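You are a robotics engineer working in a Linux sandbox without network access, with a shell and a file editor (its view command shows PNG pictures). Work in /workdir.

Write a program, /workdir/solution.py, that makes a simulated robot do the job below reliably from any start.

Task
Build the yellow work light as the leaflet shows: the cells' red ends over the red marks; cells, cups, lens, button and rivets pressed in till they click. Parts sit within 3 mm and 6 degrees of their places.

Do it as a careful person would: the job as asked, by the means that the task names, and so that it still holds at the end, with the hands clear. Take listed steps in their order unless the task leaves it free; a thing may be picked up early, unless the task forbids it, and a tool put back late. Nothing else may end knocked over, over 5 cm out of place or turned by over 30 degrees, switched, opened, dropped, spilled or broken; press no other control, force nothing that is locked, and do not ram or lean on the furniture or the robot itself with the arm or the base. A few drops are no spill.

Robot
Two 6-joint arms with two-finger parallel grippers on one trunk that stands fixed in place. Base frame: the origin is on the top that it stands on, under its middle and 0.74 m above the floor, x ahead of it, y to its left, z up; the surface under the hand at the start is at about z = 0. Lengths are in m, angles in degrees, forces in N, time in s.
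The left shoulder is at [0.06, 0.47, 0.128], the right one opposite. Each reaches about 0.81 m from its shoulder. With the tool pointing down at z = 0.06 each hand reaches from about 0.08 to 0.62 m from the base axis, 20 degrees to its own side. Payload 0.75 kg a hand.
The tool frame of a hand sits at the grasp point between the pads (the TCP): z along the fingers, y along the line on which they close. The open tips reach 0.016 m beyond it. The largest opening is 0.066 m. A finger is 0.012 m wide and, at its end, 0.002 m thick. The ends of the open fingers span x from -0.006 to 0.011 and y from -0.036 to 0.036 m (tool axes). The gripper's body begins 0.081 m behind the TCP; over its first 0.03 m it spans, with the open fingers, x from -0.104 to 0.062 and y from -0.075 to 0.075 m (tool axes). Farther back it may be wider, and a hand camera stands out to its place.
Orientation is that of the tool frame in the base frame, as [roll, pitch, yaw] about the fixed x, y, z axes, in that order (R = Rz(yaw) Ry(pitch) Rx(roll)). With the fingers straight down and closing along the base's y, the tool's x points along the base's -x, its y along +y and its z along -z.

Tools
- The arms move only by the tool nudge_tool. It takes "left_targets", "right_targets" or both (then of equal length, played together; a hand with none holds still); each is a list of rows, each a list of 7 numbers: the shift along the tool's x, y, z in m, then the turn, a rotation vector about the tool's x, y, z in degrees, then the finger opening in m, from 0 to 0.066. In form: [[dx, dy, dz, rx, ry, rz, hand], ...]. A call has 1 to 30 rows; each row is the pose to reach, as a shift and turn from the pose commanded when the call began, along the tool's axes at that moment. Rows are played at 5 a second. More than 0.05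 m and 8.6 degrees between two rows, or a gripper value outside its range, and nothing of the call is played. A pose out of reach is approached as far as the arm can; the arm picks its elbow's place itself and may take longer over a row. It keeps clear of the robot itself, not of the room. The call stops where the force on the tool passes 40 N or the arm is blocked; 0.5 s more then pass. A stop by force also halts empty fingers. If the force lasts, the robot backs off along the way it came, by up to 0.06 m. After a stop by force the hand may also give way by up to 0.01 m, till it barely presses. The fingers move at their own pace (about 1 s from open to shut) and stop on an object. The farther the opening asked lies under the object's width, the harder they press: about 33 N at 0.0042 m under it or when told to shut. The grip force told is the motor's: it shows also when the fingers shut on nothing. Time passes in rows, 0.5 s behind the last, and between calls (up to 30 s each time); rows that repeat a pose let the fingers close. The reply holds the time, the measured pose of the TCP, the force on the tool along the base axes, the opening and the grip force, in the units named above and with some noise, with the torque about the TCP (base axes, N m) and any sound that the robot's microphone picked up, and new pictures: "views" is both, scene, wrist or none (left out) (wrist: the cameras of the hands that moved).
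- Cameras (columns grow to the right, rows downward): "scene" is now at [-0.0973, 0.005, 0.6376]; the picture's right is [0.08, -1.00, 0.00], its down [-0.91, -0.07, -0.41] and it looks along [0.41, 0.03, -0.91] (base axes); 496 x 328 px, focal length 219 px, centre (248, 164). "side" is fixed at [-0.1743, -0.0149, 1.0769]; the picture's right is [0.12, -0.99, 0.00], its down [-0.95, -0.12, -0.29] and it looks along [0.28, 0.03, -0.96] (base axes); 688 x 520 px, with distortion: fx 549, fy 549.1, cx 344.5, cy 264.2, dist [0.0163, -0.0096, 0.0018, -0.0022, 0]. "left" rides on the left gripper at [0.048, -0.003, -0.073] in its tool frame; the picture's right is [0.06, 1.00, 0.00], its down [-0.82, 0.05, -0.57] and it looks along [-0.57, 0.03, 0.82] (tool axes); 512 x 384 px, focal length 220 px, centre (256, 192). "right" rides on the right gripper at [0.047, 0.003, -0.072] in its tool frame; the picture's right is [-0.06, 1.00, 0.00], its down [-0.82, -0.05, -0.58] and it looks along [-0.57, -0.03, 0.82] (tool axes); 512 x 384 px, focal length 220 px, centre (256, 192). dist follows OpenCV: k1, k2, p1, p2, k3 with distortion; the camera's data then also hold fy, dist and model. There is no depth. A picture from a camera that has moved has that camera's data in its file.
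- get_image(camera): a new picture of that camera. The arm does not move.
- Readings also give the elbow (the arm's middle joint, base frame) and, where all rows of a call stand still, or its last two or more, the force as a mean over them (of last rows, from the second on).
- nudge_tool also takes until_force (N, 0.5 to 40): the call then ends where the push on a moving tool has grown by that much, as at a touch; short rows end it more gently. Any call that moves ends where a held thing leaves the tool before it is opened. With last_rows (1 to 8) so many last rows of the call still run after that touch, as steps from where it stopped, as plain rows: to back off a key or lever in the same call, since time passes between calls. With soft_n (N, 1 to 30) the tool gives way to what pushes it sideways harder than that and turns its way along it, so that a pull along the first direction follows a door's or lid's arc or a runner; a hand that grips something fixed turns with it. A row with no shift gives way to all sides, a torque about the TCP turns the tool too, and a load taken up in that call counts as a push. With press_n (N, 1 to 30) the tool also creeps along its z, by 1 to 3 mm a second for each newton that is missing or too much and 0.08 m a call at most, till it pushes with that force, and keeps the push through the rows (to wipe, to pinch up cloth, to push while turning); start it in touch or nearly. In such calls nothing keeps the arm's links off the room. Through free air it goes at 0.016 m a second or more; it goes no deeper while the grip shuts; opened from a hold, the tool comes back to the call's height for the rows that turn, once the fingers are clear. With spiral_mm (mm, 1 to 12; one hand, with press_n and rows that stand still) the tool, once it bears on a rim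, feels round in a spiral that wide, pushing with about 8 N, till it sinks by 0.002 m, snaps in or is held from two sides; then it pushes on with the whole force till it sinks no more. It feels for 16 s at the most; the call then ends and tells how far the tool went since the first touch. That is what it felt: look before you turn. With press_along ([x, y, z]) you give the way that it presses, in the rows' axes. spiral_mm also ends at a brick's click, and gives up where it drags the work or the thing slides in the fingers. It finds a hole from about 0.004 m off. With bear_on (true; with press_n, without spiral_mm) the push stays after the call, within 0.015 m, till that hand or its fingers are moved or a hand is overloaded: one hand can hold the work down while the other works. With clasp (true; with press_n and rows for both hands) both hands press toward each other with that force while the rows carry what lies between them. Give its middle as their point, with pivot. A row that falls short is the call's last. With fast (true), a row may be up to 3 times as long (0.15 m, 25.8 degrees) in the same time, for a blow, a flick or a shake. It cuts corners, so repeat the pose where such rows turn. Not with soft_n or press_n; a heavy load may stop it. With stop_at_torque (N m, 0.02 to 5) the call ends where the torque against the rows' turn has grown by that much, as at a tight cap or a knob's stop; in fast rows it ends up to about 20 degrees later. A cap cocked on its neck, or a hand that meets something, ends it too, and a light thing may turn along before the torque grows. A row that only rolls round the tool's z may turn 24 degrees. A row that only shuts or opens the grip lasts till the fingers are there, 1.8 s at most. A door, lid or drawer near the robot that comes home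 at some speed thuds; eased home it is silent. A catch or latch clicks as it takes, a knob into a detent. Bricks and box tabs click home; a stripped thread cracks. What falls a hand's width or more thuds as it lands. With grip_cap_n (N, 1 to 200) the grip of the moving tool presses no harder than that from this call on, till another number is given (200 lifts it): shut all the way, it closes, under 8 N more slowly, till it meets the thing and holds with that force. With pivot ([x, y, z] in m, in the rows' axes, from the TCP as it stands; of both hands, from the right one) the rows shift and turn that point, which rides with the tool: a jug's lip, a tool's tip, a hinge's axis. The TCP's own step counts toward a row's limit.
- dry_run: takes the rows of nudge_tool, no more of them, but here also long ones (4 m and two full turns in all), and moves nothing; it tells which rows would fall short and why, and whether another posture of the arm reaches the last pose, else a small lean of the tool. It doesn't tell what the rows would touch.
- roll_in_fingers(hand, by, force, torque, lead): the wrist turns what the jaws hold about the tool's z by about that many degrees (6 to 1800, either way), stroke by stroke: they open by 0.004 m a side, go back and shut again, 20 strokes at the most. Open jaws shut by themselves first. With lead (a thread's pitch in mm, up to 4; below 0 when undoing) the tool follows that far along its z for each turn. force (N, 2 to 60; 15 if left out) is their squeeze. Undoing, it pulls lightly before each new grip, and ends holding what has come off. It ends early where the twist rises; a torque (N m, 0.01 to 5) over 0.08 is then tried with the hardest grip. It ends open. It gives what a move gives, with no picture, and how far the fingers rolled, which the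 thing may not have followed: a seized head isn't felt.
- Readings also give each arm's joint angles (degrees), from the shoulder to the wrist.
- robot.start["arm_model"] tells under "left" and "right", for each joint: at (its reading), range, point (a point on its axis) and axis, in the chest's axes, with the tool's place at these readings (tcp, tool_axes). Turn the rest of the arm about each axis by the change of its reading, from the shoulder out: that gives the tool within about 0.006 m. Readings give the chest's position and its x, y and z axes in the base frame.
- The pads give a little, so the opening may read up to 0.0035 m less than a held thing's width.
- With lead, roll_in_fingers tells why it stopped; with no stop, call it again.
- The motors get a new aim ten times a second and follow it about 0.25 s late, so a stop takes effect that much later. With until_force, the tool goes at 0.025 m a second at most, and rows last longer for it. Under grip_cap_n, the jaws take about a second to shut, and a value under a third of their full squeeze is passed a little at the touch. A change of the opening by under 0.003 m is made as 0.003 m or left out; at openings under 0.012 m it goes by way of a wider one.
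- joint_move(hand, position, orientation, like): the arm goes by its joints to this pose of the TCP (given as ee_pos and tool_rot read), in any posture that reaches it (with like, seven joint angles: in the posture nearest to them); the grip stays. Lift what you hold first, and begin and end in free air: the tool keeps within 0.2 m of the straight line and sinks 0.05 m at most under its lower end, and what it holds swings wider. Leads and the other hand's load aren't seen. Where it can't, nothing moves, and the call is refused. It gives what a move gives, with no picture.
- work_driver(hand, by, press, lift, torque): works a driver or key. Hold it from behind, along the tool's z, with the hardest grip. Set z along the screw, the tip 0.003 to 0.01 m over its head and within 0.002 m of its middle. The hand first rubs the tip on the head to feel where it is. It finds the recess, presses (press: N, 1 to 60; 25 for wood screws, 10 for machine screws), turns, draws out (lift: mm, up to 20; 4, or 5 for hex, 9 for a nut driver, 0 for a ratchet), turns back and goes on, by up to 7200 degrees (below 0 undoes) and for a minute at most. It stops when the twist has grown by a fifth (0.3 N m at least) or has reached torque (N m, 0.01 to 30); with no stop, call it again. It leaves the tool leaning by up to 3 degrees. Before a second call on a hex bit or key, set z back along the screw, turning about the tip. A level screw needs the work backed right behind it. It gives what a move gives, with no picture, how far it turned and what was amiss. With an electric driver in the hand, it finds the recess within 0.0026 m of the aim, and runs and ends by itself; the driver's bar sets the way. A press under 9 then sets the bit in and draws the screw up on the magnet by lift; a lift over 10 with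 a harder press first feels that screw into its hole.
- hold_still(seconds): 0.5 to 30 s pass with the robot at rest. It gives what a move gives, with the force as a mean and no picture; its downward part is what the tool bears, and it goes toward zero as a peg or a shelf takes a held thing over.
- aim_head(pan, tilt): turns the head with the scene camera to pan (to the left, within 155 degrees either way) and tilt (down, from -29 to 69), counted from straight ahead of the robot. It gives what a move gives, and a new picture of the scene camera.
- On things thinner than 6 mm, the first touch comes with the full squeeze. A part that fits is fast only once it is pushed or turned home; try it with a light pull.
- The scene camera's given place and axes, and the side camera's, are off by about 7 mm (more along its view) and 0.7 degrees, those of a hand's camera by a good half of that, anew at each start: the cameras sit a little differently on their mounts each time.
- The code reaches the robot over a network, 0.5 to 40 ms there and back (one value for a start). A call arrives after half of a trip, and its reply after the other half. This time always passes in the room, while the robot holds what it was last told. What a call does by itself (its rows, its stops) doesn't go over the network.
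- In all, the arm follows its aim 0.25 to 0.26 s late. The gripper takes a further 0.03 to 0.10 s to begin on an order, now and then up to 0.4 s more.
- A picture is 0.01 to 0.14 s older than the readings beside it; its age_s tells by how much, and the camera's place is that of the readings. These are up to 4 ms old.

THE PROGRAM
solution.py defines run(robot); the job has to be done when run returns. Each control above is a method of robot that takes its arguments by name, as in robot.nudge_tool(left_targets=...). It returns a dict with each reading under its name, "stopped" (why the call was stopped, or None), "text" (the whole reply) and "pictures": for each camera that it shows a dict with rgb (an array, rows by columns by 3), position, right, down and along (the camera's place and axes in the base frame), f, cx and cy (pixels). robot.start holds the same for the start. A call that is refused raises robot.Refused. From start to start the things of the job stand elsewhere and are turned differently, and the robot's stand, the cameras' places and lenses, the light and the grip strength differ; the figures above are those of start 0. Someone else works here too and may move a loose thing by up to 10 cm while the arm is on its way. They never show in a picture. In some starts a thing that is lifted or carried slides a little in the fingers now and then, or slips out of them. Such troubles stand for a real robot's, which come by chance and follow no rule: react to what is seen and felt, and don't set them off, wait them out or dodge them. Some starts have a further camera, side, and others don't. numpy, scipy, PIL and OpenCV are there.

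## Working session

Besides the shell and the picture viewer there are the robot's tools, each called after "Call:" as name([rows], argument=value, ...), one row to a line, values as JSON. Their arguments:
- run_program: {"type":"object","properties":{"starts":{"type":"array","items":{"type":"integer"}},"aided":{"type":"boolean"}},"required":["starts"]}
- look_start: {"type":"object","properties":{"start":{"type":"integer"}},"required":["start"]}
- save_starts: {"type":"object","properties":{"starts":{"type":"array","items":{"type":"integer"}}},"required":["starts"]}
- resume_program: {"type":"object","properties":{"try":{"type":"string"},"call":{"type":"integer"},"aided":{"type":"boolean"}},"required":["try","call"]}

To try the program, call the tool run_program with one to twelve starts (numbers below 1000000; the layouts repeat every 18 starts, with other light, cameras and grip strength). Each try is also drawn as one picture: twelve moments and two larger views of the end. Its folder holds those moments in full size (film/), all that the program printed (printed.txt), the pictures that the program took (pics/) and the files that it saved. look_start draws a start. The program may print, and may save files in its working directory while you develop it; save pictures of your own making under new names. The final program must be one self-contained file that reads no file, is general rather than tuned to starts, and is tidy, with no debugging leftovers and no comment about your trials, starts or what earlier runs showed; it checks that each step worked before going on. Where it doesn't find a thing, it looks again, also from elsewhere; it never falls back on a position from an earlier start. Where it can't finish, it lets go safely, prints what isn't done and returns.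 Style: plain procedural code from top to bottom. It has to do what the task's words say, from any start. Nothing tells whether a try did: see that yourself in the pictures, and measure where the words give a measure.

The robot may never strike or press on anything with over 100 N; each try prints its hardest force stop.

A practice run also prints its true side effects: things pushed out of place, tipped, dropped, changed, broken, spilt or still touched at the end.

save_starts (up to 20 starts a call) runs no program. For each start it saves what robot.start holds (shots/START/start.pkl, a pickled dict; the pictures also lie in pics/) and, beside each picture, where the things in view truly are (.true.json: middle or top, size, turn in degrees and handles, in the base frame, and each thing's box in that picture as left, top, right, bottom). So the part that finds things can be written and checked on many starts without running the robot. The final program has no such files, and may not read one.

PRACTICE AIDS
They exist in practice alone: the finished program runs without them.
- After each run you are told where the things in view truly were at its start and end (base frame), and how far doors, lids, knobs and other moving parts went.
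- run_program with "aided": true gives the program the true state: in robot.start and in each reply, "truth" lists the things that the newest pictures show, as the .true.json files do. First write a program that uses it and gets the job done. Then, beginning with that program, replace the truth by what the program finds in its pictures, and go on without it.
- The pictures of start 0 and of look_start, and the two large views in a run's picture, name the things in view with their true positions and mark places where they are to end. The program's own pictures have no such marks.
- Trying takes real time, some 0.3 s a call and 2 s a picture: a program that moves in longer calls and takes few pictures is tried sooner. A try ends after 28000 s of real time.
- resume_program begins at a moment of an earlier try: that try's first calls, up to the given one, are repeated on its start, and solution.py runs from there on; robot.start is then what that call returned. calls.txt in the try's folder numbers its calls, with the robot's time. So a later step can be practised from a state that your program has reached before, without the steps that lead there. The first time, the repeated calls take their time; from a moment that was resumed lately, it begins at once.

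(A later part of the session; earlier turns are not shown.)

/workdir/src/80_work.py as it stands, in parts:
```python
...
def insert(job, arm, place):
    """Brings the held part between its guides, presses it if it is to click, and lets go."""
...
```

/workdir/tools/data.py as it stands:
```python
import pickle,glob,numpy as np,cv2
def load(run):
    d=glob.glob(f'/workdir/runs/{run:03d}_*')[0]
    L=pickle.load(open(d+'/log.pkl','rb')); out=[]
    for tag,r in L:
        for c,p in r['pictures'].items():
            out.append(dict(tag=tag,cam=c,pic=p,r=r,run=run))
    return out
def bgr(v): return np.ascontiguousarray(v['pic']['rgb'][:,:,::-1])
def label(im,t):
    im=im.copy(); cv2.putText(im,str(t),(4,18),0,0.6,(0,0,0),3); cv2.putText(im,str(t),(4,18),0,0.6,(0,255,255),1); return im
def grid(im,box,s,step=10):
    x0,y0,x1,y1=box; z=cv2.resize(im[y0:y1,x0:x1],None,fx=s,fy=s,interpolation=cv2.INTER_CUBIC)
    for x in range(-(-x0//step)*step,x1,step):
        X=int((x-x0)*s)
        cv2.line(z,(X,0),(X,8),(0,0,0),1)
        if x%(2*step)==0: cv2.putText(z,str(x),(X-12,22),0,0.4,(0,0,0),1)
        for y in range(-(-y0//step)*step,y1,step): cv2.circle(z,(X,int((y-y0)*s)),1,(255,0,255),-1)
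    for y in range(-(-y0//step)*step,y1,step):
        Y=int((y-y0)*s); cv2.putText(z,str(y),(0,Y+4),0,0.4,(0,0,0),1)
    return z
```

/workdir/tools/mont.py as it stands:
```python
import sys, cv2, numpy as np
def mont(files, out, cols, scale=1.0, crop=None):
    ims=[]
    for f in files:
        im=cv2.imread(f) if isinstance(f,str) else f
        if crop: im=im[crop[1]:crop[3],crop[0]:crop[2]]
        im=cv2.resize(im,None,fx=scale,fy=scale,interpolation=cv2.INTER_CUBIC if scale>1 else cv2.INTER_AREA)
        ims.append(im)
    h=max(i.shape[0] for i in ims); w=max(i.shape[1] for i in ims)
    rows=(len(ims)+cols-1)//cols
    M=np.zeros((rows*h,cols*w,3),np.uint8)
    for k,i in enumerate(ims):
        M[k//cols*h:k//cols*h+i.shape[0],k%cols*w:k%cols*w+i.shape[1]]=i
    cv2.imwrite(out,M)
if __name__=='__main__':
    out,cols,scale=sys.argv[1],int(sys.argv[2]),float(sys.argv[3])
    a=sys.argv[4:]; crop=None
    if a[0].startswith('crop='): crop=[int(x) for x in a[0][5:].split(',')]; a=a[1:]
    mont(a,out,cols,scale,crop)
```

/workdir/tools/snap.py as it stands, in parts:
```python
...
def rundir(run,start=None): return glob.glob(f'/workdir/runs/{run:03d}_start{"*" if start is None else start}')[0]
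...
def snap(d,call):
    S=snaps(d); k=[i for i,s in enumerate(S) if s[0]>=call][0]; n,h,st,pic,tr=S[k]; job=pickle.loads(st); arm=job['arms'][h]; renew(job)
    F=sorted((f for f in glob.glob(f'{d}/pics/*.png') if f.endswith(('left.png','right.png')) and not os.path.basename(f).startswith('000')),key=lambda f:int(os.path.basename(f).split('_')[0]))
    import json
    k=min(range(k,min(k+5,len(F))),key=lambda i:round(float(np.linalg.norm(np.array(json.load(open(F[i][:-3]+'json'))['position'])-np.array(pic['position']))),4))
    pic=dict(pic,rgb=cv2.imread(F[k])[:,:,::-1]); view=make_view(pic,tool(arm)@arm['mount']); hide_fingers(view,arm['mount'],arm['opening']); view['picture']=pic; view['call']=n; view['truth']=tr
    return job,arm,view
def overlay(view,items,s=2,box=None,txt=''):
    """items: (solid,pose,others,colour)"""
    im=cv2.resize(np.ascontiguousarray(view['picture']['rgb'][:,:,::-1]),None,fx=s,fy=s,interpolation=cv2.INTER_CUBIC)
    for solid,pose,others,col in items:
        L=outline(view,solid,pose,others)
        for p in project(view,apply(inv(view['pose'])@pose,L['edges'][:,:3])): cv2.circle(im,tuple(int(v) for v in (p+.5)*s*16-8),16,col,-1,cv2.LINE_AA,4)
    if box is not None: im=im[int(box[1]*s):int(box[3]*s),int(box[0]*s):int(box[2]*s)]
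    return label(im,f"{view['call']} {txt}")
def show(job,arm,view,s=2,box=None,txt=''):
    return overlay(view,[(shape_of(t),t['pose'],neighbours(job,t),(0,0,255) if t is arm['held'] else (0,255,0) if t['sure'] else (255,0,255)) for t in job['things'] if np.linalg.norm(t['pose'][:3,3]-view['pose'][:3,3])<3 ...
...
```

Call:
run_program(starts=[7414,7415,7416,7417,7418,7419], aided=true)

```text
start 7414: the program ran to its end; ended at 1293 s after 654 calls; force stops 0; side effects: none; picture: runs/043_start7414/film.png
truly, at the start (base frame, m): work light back middle [0.286, 0.068, 0.022], turned 158.0 degrees; switch board middle [0.407, 0.203, 0.012], turned 20.0 degrees; lamp strip middle [0.132, -0.101, 0.006], turned 92.0 degrees; work light front middle [0.404, -0.327, 0.017], turned 76.0 degrees; lithium cell middle [0.228, 0.215, 0.015], turned 78.0 degrees; lithium cell middle [0.36, 0.424, 0.009], turned 177.0 degrees; beam cup middle [0.212, -0.035, 0.008], turned 56.0 degrees; beam cup middle [0.354, -0.478, 0.008], turned -22.0 degrees; beam cup middle [0.311, -0.119, 0.008], turned -45.0 degrees; beam cup middle [0.228, -0.249, 0.008], turned -176.0 degrees; bar lens middle [0.447, 0.001, 0.006], turned 78.0 degrees; rubber button middle [0.088, 0.235, 0.009], turned 151.0 degrees; push rivet middle [0.318, 0.258, 0.006], turned 37.0 degrees; push rivet middle [0.396, 0.316, 0.006], turned -19.0 degrees; push rivet middle [0.311, -0.037, 0.006], turned -123.0 degrees; push rivet middle [0.283, 0.375, 0.006], turned 71.0 degrees
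truly, at the end (base frame, m): work light back middle [0.239, 0.02, 0.022], turned -11.0 degrees; switch board middle [0.312, 0.005, 0.034], turned -11.0 degrees; lamp strip middle [0.385, 0.193, 0.006], turned -150.0 degrees; work light front middle [0.404, -0.327, 0.017], turned 76.0 degrees; lithium cell middle [0.182, 0.031, 0.013], turned -11.0 degrees; lithium cell middle [0.253, 0.017, 0.013], turned -11.0 degrees; beam cup middle [0.213, -0.04, 0.008], turned 55.0 degrees; beam cup middle [0.354, -0.478, 0.008], turned -22.0 degrees; beam cup middle [0.311, -0.119, 0.008], turned -45.0 degrees; beam cup middle [0.228, -0.249, 0.008], turned -176.0 degrees; bar lens middle [0.447, 0.001, 0.006], turned 78.0 degrees; rubber button middle [0.088, 0.235, 0.009], turned 151.0 degrees; push rivet middle [0.396, 0.316, 0.006], turned -19.0 degrees; push rivet middle [0.392, 0.112, 0.006], turned -120.0 degrees; push rivet middle [0.283, 0.375, 0.006], turned 71.0 degrees; key torch middle [0.334, -0.74, 0.011], turned 71.0 degrees
Trying again: the strip is not in the fingers
Trying again: the strip has moved
Trying again: stopped in row 1 (left hand): the held thing left the tool; the commanded pose is now the measured one
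Trying again: the strip is not in the fingers
Trying again: the strip does not go in
Trying again: the strip does not go in
Not done: strip, cup, cup, cup, cup, front, lens, button, rivet, rivet, rivet, rivet
654  1293 END cpu 130

start 7415: the program ran to its end; ended at 1365 s after 764 calls; force stops 4, the hardest at 46 N; side effects: none; picture: runs/043_start7415/film.png
truly, at the start (base frame, m): work light back middle [0.279, -0.048, 0.022], turned 85.0 degrees; switch board middle [0.361, 0.227, 0.012], turned 62.0 degrees; lamp strip middle [0.114, -0.25, 0.006], turned 2.0 degrees; work light front middle [0.421, -0.332, 0.017], turned 3.0 degrees; lithium cell middle [0.071, 0.325, 0.009], turned 39.0 degrees; lithium cell middle [0.491, 0.302, 0.009], turned -162.0 degrees; beam cup middle [0.366, -0.23, 0.008], turned -142.0 degrees; beam cup middle [0.253, 0.111, 0.008], turned 29.0 degrees; beam cup middle [0.365, -0.018, 0.008], turned -176.0 degrees; beam cup middle [0.298, -0.204, 0.008], turned 1.0 degrees; bar lens middle [0.423, 0.105, 0.006], turned -68.0 degrees; rubber button middle [0.494, 0.252, 0.009], turned -136.0 degrees; push rivet middle [0.346, 0.101, 0.006], turned 20.0 degrees; push rivet middle [0.334, 0.324, 0.006], turned 91.0 degrees; push rivet middle [0.144, 0.077, 0.006], turned 43.0 degrees; push rivet middle [0.129, 0.178, 0.006], turned 125.0 degrees
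truly, at the end (base frame, m): work light back middle [0.215, -0.023, 0.022], turned -149.0 degrees; switch board middle [0.152, -0.062, 0.034], turned 31.0 degrees; lamp strip middle [0.23, -0.014, 0.025], turned -149.0 degrees; work light front middle [0.421, -0.332, 0.017], turned 3.0 degrees; lithium cell middle [0.265, 0.008, 0.013], turned -149.0 degrees; lithium cell middle [0.203, -0.03, 0.013], turned -149.0 degrees; beam cup middle [0.244, -0.005, 0.036], turned -140.0 degrees; beam cup middle [0.185, -0.04, 0.036], turned 43.0 degrees; beam cup middle [0.215, -0.023, 0.036], turned 170.0 degrees; beam cup middle [0.273, 0.012, 0.036], turned -12.0 degrees; bar lens middle [0.423, 0.105, 0.006], turned -68.0 degrees; rubber button middle [0.494, 0.252, 0.009], turned -136.0 degrees; push rivet middle [0.346, 0.101, 0.006], turned 20.0 degrees; push rivet middle [0.144, 0.077, 0.006], turned 43.0 degrees; push rivet middle [0.129, 0.178, 0.006], turned 125.0 degrees; key torch middle [0.235, -0.74, 0.011], turned 71.0 degrees
Trying again: stopped in row 3 (right hand): the held thing left the tool; the commanded pose is now the measured one
Trying again: the strip is not in the fingers
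Trying again: the cup cannot be gripped
Trying again: the cup cannot be gripped
Trying again: the cup has moved
Trying again: the cup has moved
Trying again: the cup has moved
Trying again: the cup has moved
Trying again: the cup has moved
Trying again: the cup has moved
Trying again: the cup has moved
Not done: cup, front, lens, button, rivet, rivet, rivet, rivet
734  1365 END cpu 86

start 7416: the program ran to its end; ended at 3710 s after 2033 calls; force stops 0; side effects: none; picture: runs/043_start7416/film.png
truly, at the start (base frame, m): work light back middle [0.325, -0.036, 0.022], turned -90.0 degrees; switch board middle [0.17, 0.152, 0.012], turned -168.0 degrees; lamp strip middle [0.297, -0.383, 0.006], turned 84.0 degrees; work light front middle [0.378, -0.296, 0.017], turned -93.0 degrees; lithium cell middle [0.161, 0.041, 0.009], turned -40.0 degrees; lithium cell middle [0.086, 0.139, 0.009], turned 151.0 degrees; beam cup middle [0.428, -0.112, 0.008], turned -114.0 degrees; beam cup middle [0.475, -0.358, 0.008], turned -175.0 degrees; beam cup middle [0.193, -0.353, 0.008], turned 179.0 degrees; beam cup middle [0.051, -0.259, 0.008], turned -10.0 degrees; bar lens middle [0.432, 0.115, 0.006], turned 61.0 degrees; rubber button middle [0.384, 0.225, 0.009], turned 130.0 degrees; push rivet middle [0.086, 0.344, 0.006], turned 54.0 degrees; push rivet middle [0.336, 0.332, 0.006], turned -4.0 degrees; push rivet middle [0.316, 0.141, 0.006], turned -115.0 degrees; push rivet middle [0.328, 0.151, 0.006], turned 24.0 degrees
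truly, at the end (base frame, m): work light back middle [0.257, -0.044, 0.022], turned 13.0 degrees; switch board middle [0.17, 0.152, 0.012], turned -168.0 degrees; lamp strip middle [0.297, -0.383, 0.006], turned 84.0 degrees; work light front middle [0.378, -0.296, 0.017], turned -93.0 degrees; lithium cell middle [0.169, 0.048, 0.009], turned -37.0 degrees; lithium cell middle [0.27, -0.041, 0.013], turned 13.0 degrees; beam cup middle [0.428, -0.112, 0.008], turned -114.0 degrees; beam cup middle [0.475, -0.358, 0.008], turned -175.0 degrees; beam cup middle [0.193, -0.353, 0.008], turned 179.0 degrees; beam cup middle [0.051, -0.259, 0.008], turned -10.0 degrees; bar lens middle [0.432, 0.115, 0.006], turned 61.0 degrees; rubber button middle [0.384, 0.225, 0.009], turned 130.0 degrees; push rivet middle [0.086, 0.344, 0.006], turned 54.0 degrees; push rivet middle [0.336, 0.332, 0.006], turned -4.0 degrees; push rivet middle [0.316, 0.141, 0.006], turned -115.0 degrees; push rivet middle [0.328, 0.151, 0.006], turned 24.0 degrees
Trying again: the cell does not go in
Trying again: the cell does not go in
Trying again: the cell does not go in
Trying again: the cell does not go in
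Trying again: the cell does not go in
Trying again: the cell does not go in
Trying again: the cell does not go in
Trying again: the cell does not go in
Trying again: the cell does not go in
Trying again: the cell does not go in
Trying again: the cell does not go in
Trying again: the cell does not go in
Trying again: the cell does not go in
Trying again: the cell does not go in
Trying again: the cell does not go in
Trying again: the cell does not go in
Trying again: the cell does not go in
Trying again: the cell does not go in
Trying again: the cell does not go in
Trying again: the cell does not go in
Not done: cell, switch, strip, cup, cup, cup, cup, front, lens, button, rivet, rivet, rivet, rivet
2033  3710 END cpu 109

start 7417: the program ran to its end; ended at 1297 s after 777 calls; force stops 0; side effects: none; picture: runs/043_start7417/film.png
truly, at the start (base frame, m): work light back middle [0.362, -0.215, 0.022], turned -103.0 degrees; switch board middle [0.493, -0.003, 0.012], turned -18.0 degrees; lamp strip middle [0.363, -0.432, 0.006], turned 1.0 degrees; work light front middle [0.48, -0.214, 0.017], turned -91.0 degrees; lithium cell middle [0.312, 0.254, 0.009], turned 157.0 degrees; lithium cell middle [0.552, 0.255, 0.009], turned 30.0 degrees; beam cup middle [0.187, -0.103, 0.008], turned -22.0 degrees; beam cup middle [0.384, -0.052, 0.008], turned -5.0 degrees; beam cup middle [0.219, -0.388, 0.008], turned 120.0 degrees; beam cup middle [0.118, -0.204, 0.008], turned -44.0 degrees; bar lens middle [0.493, 0.143, 0.006], turned -94.0 degrees; rubber button middle [0.468, -0.062, 0.009], turned 13.0 degrees; push rivet middle [0.246, 0.22, 0.006], turned -169.0 degrees; push rivet middle [0.257, 0.148, 0.012], turned 16.0 degrees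; push rivet middle [0.368, 0.059, 0.006], turned -150.0 degrees; push rivet middle [0.423, 0.247, 0.006], turned -113.0 degrees
truly, at the end (base frame, m): work light back middle [0.171, 0.057, 0.022], turned -90.0 degrees; switch board middle [0.171, -0.017, 0.034], turned -90.0 degrees; lamp strip middle [0.171, 0.074, 0.025], turned -90.0 degrees; work light front middle [0.171, 0.057, 0.031], turned -90.0 degrees; lithium cell middle [0.171, 0.116, 0.013], turned -89.0 degrees; lithium cell middle [0.171, 0.043, 0.013], turned -89.0 degrees; beam cup middle [0.171, 0.057, 0.036], turned -22.0 degrees; beam cup middle [0.171, 0.023, 0.036], turned -126.0 degrees; beam cup middle [0.171, 0.125, 0.036], turned 164.0 degrees; beam cup middle [0.171, 0.091, 0.036], turned -43.0 degrees; bar lens middle [0.171, 0.074, 0.051], turned -90.0 degrees; rubber button middle [0.171, -0.017, 0.049], turned -123.0 degrees; push rivet middle [0.151, 0.153, 0.046], turned 88.0 degrees; push rivet middle [0.189, 0.154, 0.046], turned 93.0 degrees; push rivet middle [0.19, -0.038, 0.046], turned 14.0 degrees; push rivet middle [0.152, -0.039, 0.046], turned 50.0 degrees
Trying again: the strip is not in the fingers
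Trying again: the front is not in the fingers
Trying again: the lens is not in the fingers
The work light is built.
723  1296 END cpu 68

start 7418: the program ran to its end; ended at 1727 s after 676 calls; force stops 0; side effects: none; picture: runs/043_start7418/film.png
truly, at the start (base frame, m): work light back middle [0.316, 0.074, 0.022], turned 87.0 degrees; switch board middle [0.394, 0.318, 0.012], turned -108.0 degrees; lamp strip middle [0.189, -0.087, 0.006], turned -92.0 degrees; work light front middle [0.507, -0.198, 0.017], turned 32.0 degrees; lithium cell middle [0.176, 0.31, 0.009], turned -67.0 degrees; lithium cell middle [0.327, 0.242, 0.009], turned -50.0 degrees; beam cup middle [0.166, 0.043, 0.008], turned -5.0 degrees; beam cup middle [0.243, 0.16, 0.008], turned 149.0 degrees; beam cup middle [0.409, -0.005, 0.008], turned 141.0 degrees; beam cup middle [0.304, -0.132, 0.008], turned 138.0 degrees; bar lens middle [0.472, 0.166, 0.006], turned -82.0 degrees; rubber button middle [0.383, 0.151, 0.009], turned 132.0 degrees; push rivet middle [0.482, 0.426, 0.006], turned 137.0 degrees; push rivet middle [0.456, 0.31, 0.006], turned 67.0 degrees; push rivet middle [0.387, 0.429, 0.006], turned 43.0 degrees; push rivet middle [0.398, 0.372, 0.006], turned 24.0 degrees
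truly, at the end (base frame, m): work light back middle [0.244, 0.04, 0.022], turned -14.0 degrees; switch board middle [0.316, 0.021, 0.034], turned -14.0 degrees; lamp strip middle [0.228, 0.048, 0.033], turned 166.0 degrees; work light front middle [0.507, -0.198, 0.017], turned 32.0 degrees; lithium cell middle [0.187, 0.055, 0.013], turned -14.0 degrees; lithium cell middle [0.257, 0.037, 0.013], turned -14.0 degrees; beam cup middle [0.116, 0.162, 0.008], turned -4.0 degrees; beam cup middle [0.244, 0.162, 0.008], turned 149.0 degrees; beam cup middle [0.409, -0.005, 0.008], turned 141.0 degrees; beam cup middle [0.304, -0.132, 0.008], turned 138.0 degrees; bar lens middle [0.472, 0.166, 0.006], turned -82.0 degrees; rubber button middle [0.383, 0.151, 0.009], turned 132.0 degrees; push rivet middle [0.482, 0.426, 0.006], turned 137.0 degrees; push rivet middle [0.456, 0.31, 0.006], turned 67.0 degrees; push rivet middle [0.387, 0.429, 0.006], turned 43.0 degrees; push rivet middle [0.398, 0.372, 0.006], turned 24.0 degrees
Trying again: the strip is not in the fingers
Trying again: stopped in row 8 (left hand): the held thing left the tool; the commanded pose is now the measured one
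Trying again: no strip is in sight
Trying again: no strip is in sight
Trying again: no strip is in sight
Trying again: no strip is in sight
Trying again: no strip is in sight
Trying again: no strip is in sight
Trying again: no strip is in sight
Trying again: no strip is in sight
Trying again: no strip is in sight
Trying again: no strip is in sight
Trying again: no strip is in sight
Trying again: no strip is in sight
Trying again: no strip is in sight
Trying again: no strip is in sight
Trying again: no strip is in sight
Trying again: no strip is in sight
Trying again: no strip is in sight
Not done: strip, cup, cup, cup, cup, front, lens, button, rivet, rivet, rivet, rivet
644  1727 END cpu 522

start 7419: the program ran to its end; ended at 1377 s after 758 calls; force stops 0; side effects: none; picture: runs/043_start7419/film.png
truly, at the start (base frame, m): work light back middle [0.244, 0.138, 0.022], turned 4.0 degrees; switch board middle [0.471, 0.184, 0.012], turned 139.0 degrees; lamp strip middle [0.132, -0.164, 0.006], turned 141.0 degrees; work light front middle [0.372, -0.312, 0.017], turned -95.0 degrees; lithium cell middle [0.36, 0.509, 0.009], turned 9.0 degrees; lithium cell middle [0.293, 0.389, 0.012], turned 163.0 degrees; beam cup middle [0.394, 0.007, 0.008], turned 61.0 degrees; beam cup middle [0.398, 0.099, 0.008], turned 42.0 degrees; beam cup middle [0.282, -0.092, 0.008], turned -140.0 degrees; beam cup middle [0.317, -0.019, 0.008], turned -71.0 degrees; bar lens middle [0.472, -0.084, 0.006], turned -104.0 degrees; rubber button middle [0.255, 0.023, 0.009], turned 75.0 degrees; push rivet middle [0.295, 0.046, 0.006], turned -160.0 degrees; push rivet middle [0.476, 0.233, 0.006], turned 58.0 degrees; push rivet middle [0.486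, 0.091, 0.006], turned -10.0 degrees; push rivet middle [0.336, 0.231, 0.006], turned 41.0 degrees
truly, at the end (base frame, m): work light back middle [0.239, -0.032, 0.022], turned 16.0 degrees; switch board middle [0.311, -0.011, 0.034], turned -164.0 degrees; lamp strip middle [0.223, -0.036, 0.025], turned 16.0 degrees; work light front middle [0.24, -0.031, 0.031], turned 16.0 degrees; lithium cell middle [0.253, -0.028, 0.013], turned 16.0 degrees; lithium cell middle [0.182, -0.048, 0.013], turned 16.0 degrees; beam cup middle [0.272, -0.023, 0.036], turned 31.0 degrees; beam cup middle [0.24, -0.032, 0.036], turned 73.0 degrees; beam cup middle [0.207, -0.041, 0.036], turned -20.0 degrees; beam cup middle [0.174, -0.05, 0.036], turned 155.0 degrees; bar lens middle [0.223, -0.036, 0.051], turned -164.0 degrees; rubber button middle [0.311, -0.011, 0.049], turned -15.0 degrees; push rivet middle [0.337, -0.024, 0.046], turned 31.0 degrees; push rivet middle [0.326, 0.013, 0.046], turned -59.0 degrees; push rivet middle [0.152, -0.076, 0.046], turned -135.0 degrees; parts stand middle [0.363, 0.367, 0.011], turned -86.0 degrees
Trying again: the strip is not in the fingers
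Trying again: the front is not in the fingers
Trying again: the lens is not in the fingers
Trying again: the lens is not in the fingers
The work light is built.
758  1377 END cpu 64
```

```bash
cd /workdir; grep -E " DROP " runs/043_start*/trace.txt | cut -c15-110; echo == 7416; grep -v -E "stock|reset|SHORT|solve" runs/043_start7416/trace.txt | sed -n '/STEP 0/,$p' | grep -E "STEP|DONE|sink|press|TEXT|TROUBLE|level|plan" | cut -c1-210 | head -22
```

```text
7414/trace.txt:207   393 DROP strip rel [-66.7 -61.   58.4  -0.6   0.1   0.2]
7415/trace.txt:216   419 DROP strip rel [-65.7 -61.4  60.4   0.4  -0.4  -0. ]
7417/trace.txt:194   401 DROP strip rel [-47.7 -61.4  55.3  -0.   -0.9   0.3]
7417/trace.txt:378   707 DROP front rel [ 1.3 -2.2 62.3 -0.  -0.4 -0. ]
7417/trace.txt:434   804 DROP lens rel [ -14.2   -0.    68.9   -0.8    0.8 -179.9]
7418/trace.txt:191   356 DROP strip rel [28.5 27.7 87.6  1.7 -0.3 -0.2]
7419/trace.txt:196   375 DROP strip rel [-73.8 -61.3  78.4   0.8  -0.8  10.1]
7419/trace.txt:370   674 DROP front rel [-0.3 -1.5 76.9  0.8 -1.   0. ]
7419/trace.txt:427   778 DROP lens rel [ -2.7  59.2  78.4   0.3  -0.1 180. ]
== 7416
 70   148 STEP 0 cell
 72   154  plan cell cost 3.1 left open 29 tool [  81.4  130.8   19.9 -180.     0.1  153.3] -> [170.2 -50.4  23.  180.    0.   15.7] 0.2s
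 80   169   sink 0.6,-0.0,18.4/5 0.4,-0.1,12.5/5 0.2,0.1,7.0/5 0.3,0.6,1.3/6 0.6,0.1,-0.3/5 miss [ 0.6  0.1 -0.3  0.1  0.3  0.5]
 95   194    TEXT heard: snap
 95   194   sink 0.6,-0.8,17.1/4 0.8,-1.2,12.0/5 0.5,-0.6,7.7/8 0.4,-0.4,4.8/10 0.4,-0.3,2.8/11 miss [ 0.4 -0.3  2.8 -0.2 -0.1  0.1]
 99   199 DONE cell by hand [-0.1 -0.5  0.5] back [0.167, -0.045, 0.022] 14.0 | cell[14.3 -0.5 13. ] y0 t7
 99   199 STEP 1 cell
101   202  plan cell cost 3.4 left open 29 tool [ 156.8   33.4   19.6 -180.    -0.   140.8] -> [ 246.1  -26.1   22.5 -180.     0.2 -164.4] 0.5s
110   220   sink 0.4,-0.1,18.7/4 0.3,0.4,12.4/5 0.2,-0.1,6.3/4 0.5,-0.5,1.4/5 0.3,-0.4,-0.0/5 miss [ 0.3 -0.4 -0.   0.   0.2  0.1]
121   239   sink 0.0,0.1,20.1/10 miss [ 0.   0.1 20.1 -0.1 -0.   0.1]
130   255   sink 1.0,-0.9,20.0/13 miss [ 1.  -0.9 20.  -0.1  0.2 -0. ]
138   268   sink 0.3,-0.8,20.1/14 miss [ 0.3 -0.8 20.1 -0.3  0.  -0.3]
146   281   sink 0.4,-0.6,20.4/14 miss [ 0.4 -0.6 20.4 -0.4 -0.1 -0.1]
157   300   sink 0.6,0.2,20.0/10 0.8,-0.5,20.1/16 miss [ 0.8 -0.5 20.1 -0.2  0.  -0.4]
166   315   sink 0.3,-0.1,20.5/13 miss [ 0.3 -0.1 20.5 -0.1 -0.1  0.2]
174   328   sink 0.6,-1.1,20.4/13 miss [ 0.6 -1.1 20.4 -0.4 -0.1 -0.2]
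175   329 TROUBLE Trying again: the cell does not go in
181   340   sink -0.2,0.1,4.8/3 -0.0,-0.8,1.7/11 -0.0,-0.8,1.7/12 miss [-0.  -0.8  1.7 -0.3  0.2 -0. ]
189   356 STEP 1 cell
189   356  plan back cost 1.1 right open 66 tool [ 153.7  -39.7   20.8  179.6   -0.1 -164.3] -> [ 241.4  -35.1   20.  -180.     0.  -165. ] 0.1s
201   376   sink -0.5,-0.9,43.8/5 -0.5,-1.0,37.4/5 -0.3,0.1,31.5/5 -0.3,-0.6,25.9/5 -0.3,-1.1,20.1/6 -0.4,-1.0,12.9/4 -0.8,-0.5,6.9/5 -0.7,-0.2,1.7/5 -0.6,-0.4,-0.9/4 miss [-0.6 -0.4 -0.9 -0.3 -0.2  0. ]
209   389   sink -0.0,-0.8,2.5/4 -0.1,-0.8,2.3/10 miss [-0.1 -0.8  2.3 -0.3  0.2 -0.1]
```

```bash
cd /workdir && grep -v -E "stock|reset|SHORT|solve|align|sight|track|hold" runs/043_start7415/trace.txt | sed -n '/STEP 7/,$p' | cut -c1-230 | head -30
```

```text
343   633 STEP 7 cup
347   644   fit cup r28 s0.19 n10 step [ 4.9  1.5  0.  -0.   0.   0. ] at [139.8 176.7   0.    0. ] 0.0s
347   644   fit cup r28 s0.19 n10 step [ 4.9  1.5  0.  -0.   0.   0. ] at [139.8 176.7   0.    0. ] 0.0s
349   646   fit cup r50 s0.25 n10 step [ 3.9  1.7  0.  -0.   0.   0. ] at [138.8 176.9   0.   -0. ] 0.0s
349   646   fit cup r28 s0.25 n10 step [ 3.8  1.6  0.  -0.   0.  -0. ] at [138.7 176.8   0.   -0. ] 0.0s
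351   649   fit cup r110 s0.57 n17 step [106.9 -22.    0.1   0.    0.    0. ] at [241.8 153.2   0.1   0. ] 0.1s
351   649   fit rivet r28 s0.00 n0 step [ -0.   12.4  38.9 165.    0.    0. ] at [254.6 146.1   0.  165. ] 0.1s
353   652   fit cup r28 s0.55 n28 step [ 5.1 -2.7 -0.2 -0.  -0.   0. ] at [246.9 150.4  -0.1   0. ] 0.0s
353   652  inspect cup True
353   652  plan cup cost inf 0.6s
353   652  plan cup cost inf 0.6s
353   652  plan cup cost inf 0.5s
353   652  plan cup cost inf 0.6s
353   652  plan cup cost inf 0.6s
353   652  plan cup cost inf 0.6s
353   652  plan cup cost inf 0.5s
353   652  plan cup cost inf 0.5s
353   652  plan cup cost inf 0.5s
353   652  plan cup cost inf 0.5s
353   652  plan cup cost inf 0.5s
353   652 TROUBLE Trying again: the cup cannot be gripped
353   652 STEP 7 cup
355   663   fit cup r28 s0.54 n29 step [ 0.1 -0.2  0.  -0.  -0.  -0. ] at [247.  150.2  -0.1   0. ] 0.0s
355   663   fit rivet r28 s0.00 n0 step [ -0.   -0.1   0.4 104.9  -0.   -0. ] at [280.  120.4  -0.  104.9] 0.2s
357   666   fit cup r50 s0.77 n31 step [ 0.1 -0.1 -0.   0.   0.  -0. ] at [247.  150.3  -0.2   0. ] 0.0s
357   666   fit rivet r28 s0.89 n24 step [-0.1 -1.5 -0.8  2.7 -0.  -0. ] at [351.9  96.8  -0.  112.5] 0.2s
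357   666   fit rivet r28 s0.07 n0 step [  -0.     5.6    1.5 -164.9   -0.     0. ] at [ 292.   148.9   -0.  -164.9] 0.1s
359   668   fit cup r28 s0.57 n30 step [ 0.  -0.1  0.  -0.  -0.   0. ] at [247.  150.2  -0.1   0. ] 0.0s
359   668  inspect cup True
359   668  plan cup cost inf 0.5s
```

```bash
cd /workdir && awk '$1>=38 && $1<=120' runs/043_start7416/trace.txt | grep -E "fit back|solve|track|sight|site|plan back|STEP|TROUBLE" | cut -c1-175 | tail -20; awk '$1>=175 && $1<=235' runs/043_start7416/trace.txt | grep -E "fit back|track|site|plan back" | cut -c1-175 | head; cat > exp/after.py <<'EOF'
import sys; sys.path.insert(0, '/workdir/tools')
from snap import *
ims = []
for s, c in ((7416, 85), (7416, 88), (7416, 99), (7415, 347), (7415, 353), (7415, 357)):
    job, arm, view = snap(rundir(43, s), c)
    ims.append(show(job, arm, view, 1, (0, 0, 512, 300), str(s)))
mont(ims, '/workdir/v/a.png', 3)
EOF
python3 exp/after.py
```

```text
 52   104   fit back r12 s0.92 n259 step [ 0.4 -0.4  0.5  0.1  0.  -0. ] at [238.1 -37.1   0.5  14.8] 0.0s
 57   118   solve left 1 agree 1 waist 0.4 off [-0.6 -0.2 -0.1  0.2  3.2 -2.1] mount [-0.2  0.3  0.   0.2  0.1  0.1] back [234.9 -35.7  15.3] 0.0s
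 60   126   solve left 2 agree 0 waist 0.4 off [-0.5  1.5 -2.8  0.3  4.4 -2.1] mount [ 1.1  1.3  0.3  0.9 -0.6 -0.4] back [235.1 -35.8  15.2] 0.1s
 62   130   sight_back failed
 64   135   sight_back failed
 66   139   solve left 3 agree 2 waist 0.6 off [ 0.1  2.2 -3.4 -0.6  4.  -1. ] mount [ 0.1  0.5  0.2  0.4 -0.  -0. ] back [234.  -35.3  15.4] 0.2s
 68   144   solve left 4 agree 2 waist 0.7 off [ 0.   1.7 -2.4 -0.6  3.1 -1.2] mount [-0.1  0.4  0.1  0.3  0.1  0. ] back [232.8 -34.7  15.5] 0.3s
 70   148   solve left 5 agree 3 waist 1.0 off [-0.1  1.2 -1.6 -0.9  2.6 -1.7] mount [-0.6  0.5  0.2  0.4  0.4  0.2] back [230.4 -33.5  15.7] 0.3s
 70   148 STEP 0 cell
 86   179   fit back r10 s0.85 n78 step [-0.5  3.5 -0.6 -0.  -0.2 -0.1] at [229.  -30.3  -0.6  15.6] 0.1s
 86   179   sight [-16.  -0.] doubt 0.43 foreseen 0.38
 89   184   track [-0.2 -0.8 -0.3  0.  -0.  -0. ]
 99   199   track [ 0.4  0.2  0.3 -0.  -0.   0. ]
 99   199 STEP 1 cell
115   227   fit back r10 s0.85 n86 step [-73.6  -1.2   0.5  -0.1   0.4   0. ] at [158.8 -51.8  -0.4  15.7] 0.2s
115   227   sight [15. -0.] doubt 0.42 foreseen 0.42
118   233   track [-0.4  1.6 -0.7  0.1  0.1 -0.2]
189   356   fit back r28 s0.93 n493 step [-4.9 11.8  1.9  0.2 -0.3  0.1] at [150.2 -40.5   0.8  15.7] 0.2s
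189   356  site [238. -36.  15.] []
189   356  plan back cost 1.1 right open 66 tool [ 153.7  -39.7   20.8  179.6   -0.1 -164.3] -> [ 241.4  -35.1   20.  -180.     0.  -165. ] 0.1s
192   364   fit back r9 s0.85 n234 step [ 0.3  0.  -0.1 -0.3  0.   0.1] at [150.5 -40.4   0.7  15.8] 0.2s
214   394   fit back r12 s0.85 n233 step [ 0.4  0.3  0.4  0.1  0.2 -0.1] at [238.2 -37.7   0.4  15. ] 0.1s
234   441   fit back r10 s0.88 n141 step [-0.3 -0.2 -0.2  0.  -0.1  0.1] at [238.  -38.    0.2  15.1] 0.0s
```

View /workdir/v/a.png

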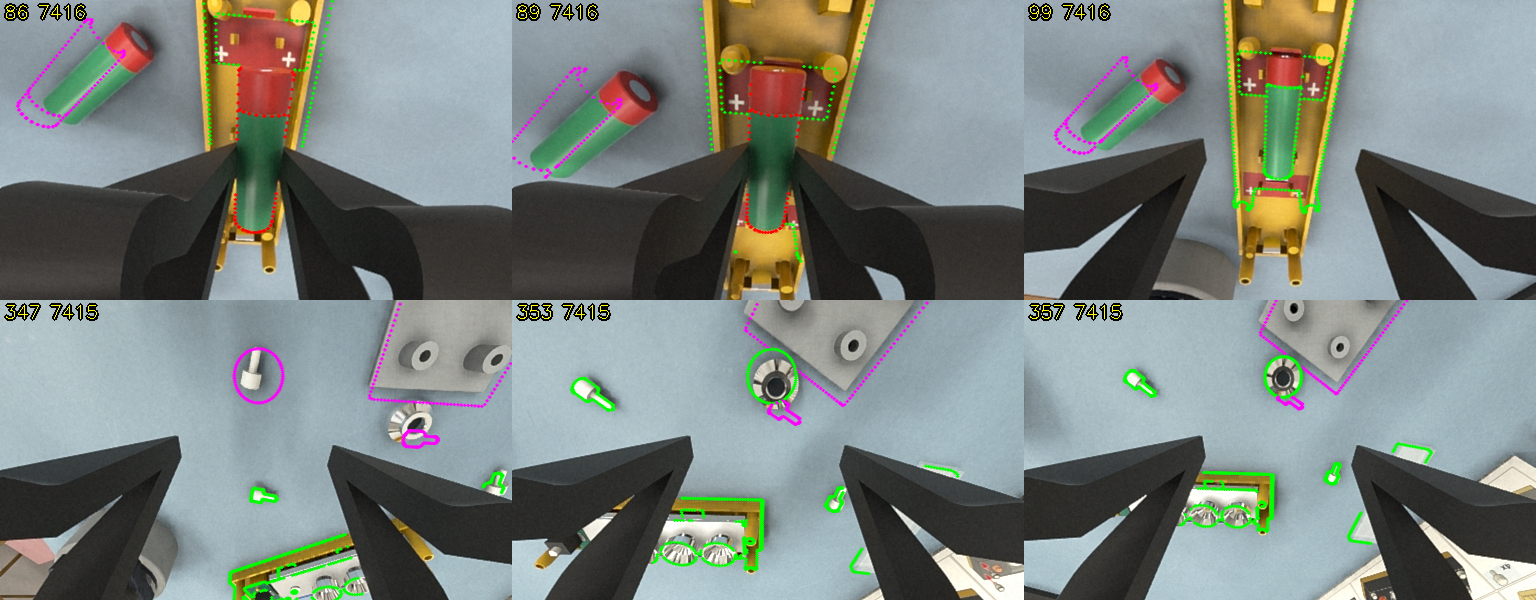

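```bash
cd /workdir && for s in 7418 7414; do echo == $s; sed -n '/ DROP strip/,$p' runs/043_start$s/trace.txt | grep -E "fit strip|TROUBLE|inspect strip| hold " | uniq | cut -c1-135 | head -15; done; cat > exp/after.py <<'EOF'
import sys, re; sys.path.insert(0, '/workdir/tools')
from snap import *
ims = []
for s in (7418, 7414):
    L = open(rundir(43, s) + '/trace.txt').read().split(' DROP strip')[1].split('\n')
    cs = sorted({int(l.split()[0]) for l in L if 'fit strip' in l})
    for c in (cs[0], cs[2], cs[3]):
        job, arm, view = snap(rundir(43, s), c)
        ims.append(overlay(view, [], 1, (0, 0, 512, 230), str(s)))
mont(ims, '/workdir/v/a.png', 3)
EOF
python3 exp/after.py
```

```text
== 7418
195   362 TROUBLE Trying again: the strip is not in the fingers
202   378   fit strip r28 s0.23 n43 step [  5.3  15.3 -91.4   4.    3.    4.3] at [290.1  76.1  -3.1  -9.7] 0.7s
204   382   fit strip r50 s0.58 n133 step [  4.   42.5 -90.3   0.6   2.6 179.4] at [295.5 102.7  -1.1 165.3] 1.2s
206   387   fit strip r28 s0.61 n179 step [-0.1  0.5 -1.6 -0.   0.  -0.3] at [295.5 102.2  -2.7 165. ] 0.4s
206   387  inspect strip True
209   395   fit strip r9 s0.48 n113 step [ 6.7 -0.4  4.9  0.   0.1 -0. ] at [289.1 104.3   2.3 165. ] 0.2s
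218   407   hold False step [-0. -0. -0. -0. -0. -0.] open 47.4
222   418 TROUBLE Trying again: stopped in row 8 (left hand): the held thing left the tool; the commanded pose is now the measured one
229   429   fit strip r28 s0.39 n99 step [  -1.3    2.8  -15.8   -5.     6.1 -179.2] at [230.1  47.8  26.3 166.7] 1.0s
231   434   fit strip r50 s0.46 n123 step [  -1.2    0.3  -10.4   -1.3   -0.4 -179.6] at [229.6  45.3  31.8 166.4] 1.7s
231   434   fit strip r28 s0.46 n123 step [  -1.2    0.3  -10.4   -1.3   -0.4 -179.6] at [229.6  45.3  31.8 166.4] 0.8s
233   439   fit strip r110 s0.49 n105 step [  -1.2   -0.   -10.2   -0.1   -2.  -179.6] at [229.5  45.   32.  166.4] 23.6s
235   463   fit strip r28 s0.39 n78 step [  0.2  -2.7  -5.3  -4.2  10.  179.5] at [230.   47.7  26.6 -13.6] 0.2s
235   463  inspect strip False
259   536 TROUBLE Trying again: no strip is in sight
== 7414
211   398 TROUBLE Trying again: the strip is not in the fingers
216   406   fit strip r28 s0.63 n155 step [ 2.1 -2.6 -0.5 -0.  -0.2  1.5] at [159.9  -6.9  -0.5 -13.7] 1.4s
216   406  inspect strip True
220   417   fit strip r9 s0.37 n85 step [-4.5 -0.3 -0.2 -0.1  0.1  0.1] at [155.4  -6.1  -0.6 -13.6] 0.1s
220   417 TROUBLE Trying again: the strip has moved
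224   424   fit strip r28 s0.64 n167 step [ 1.2  0.2 -0.3 -0.   0.1  0.1] at [161.1  -6.9  -0.8 -13.5] 0.4s
224   424  inspect strip True
227   435   fit strip r28 s0.54 n159 step [-2.2 -2.9  0.6  0.   0.1  0. ] at [158.2  -9.2  -0.2 -13.5] 0.4s
230   443   fit strip r9 s0.47 n107 step [ 2.9  0.3  3.8  0.1 -0.2  0. ] at [161.1  -9.6   3.6 -13.5] 0.2s
238   454   hold False step [-0. -0. -0. -0. -0. -0.] open 46.6
243   463   hold False step [-0. -0. -0. -0. -0. -0.] open 46.6
254   484   hold False step [-0. -0. -0. -0. -0. -0.] open 46.2
263   500 TROUBLE Trying again: stopped in row 1 (left hand): the held thing left the tool; the commanded pose is now the measured one
270   511   fit strip r28 s0.55 n111 step [  4.    0.2 -22.4 -16.   -3.7   2. ] at [224.3  40.9  12.2 -12.6] 1.0s
270   511  inspect strip True
```

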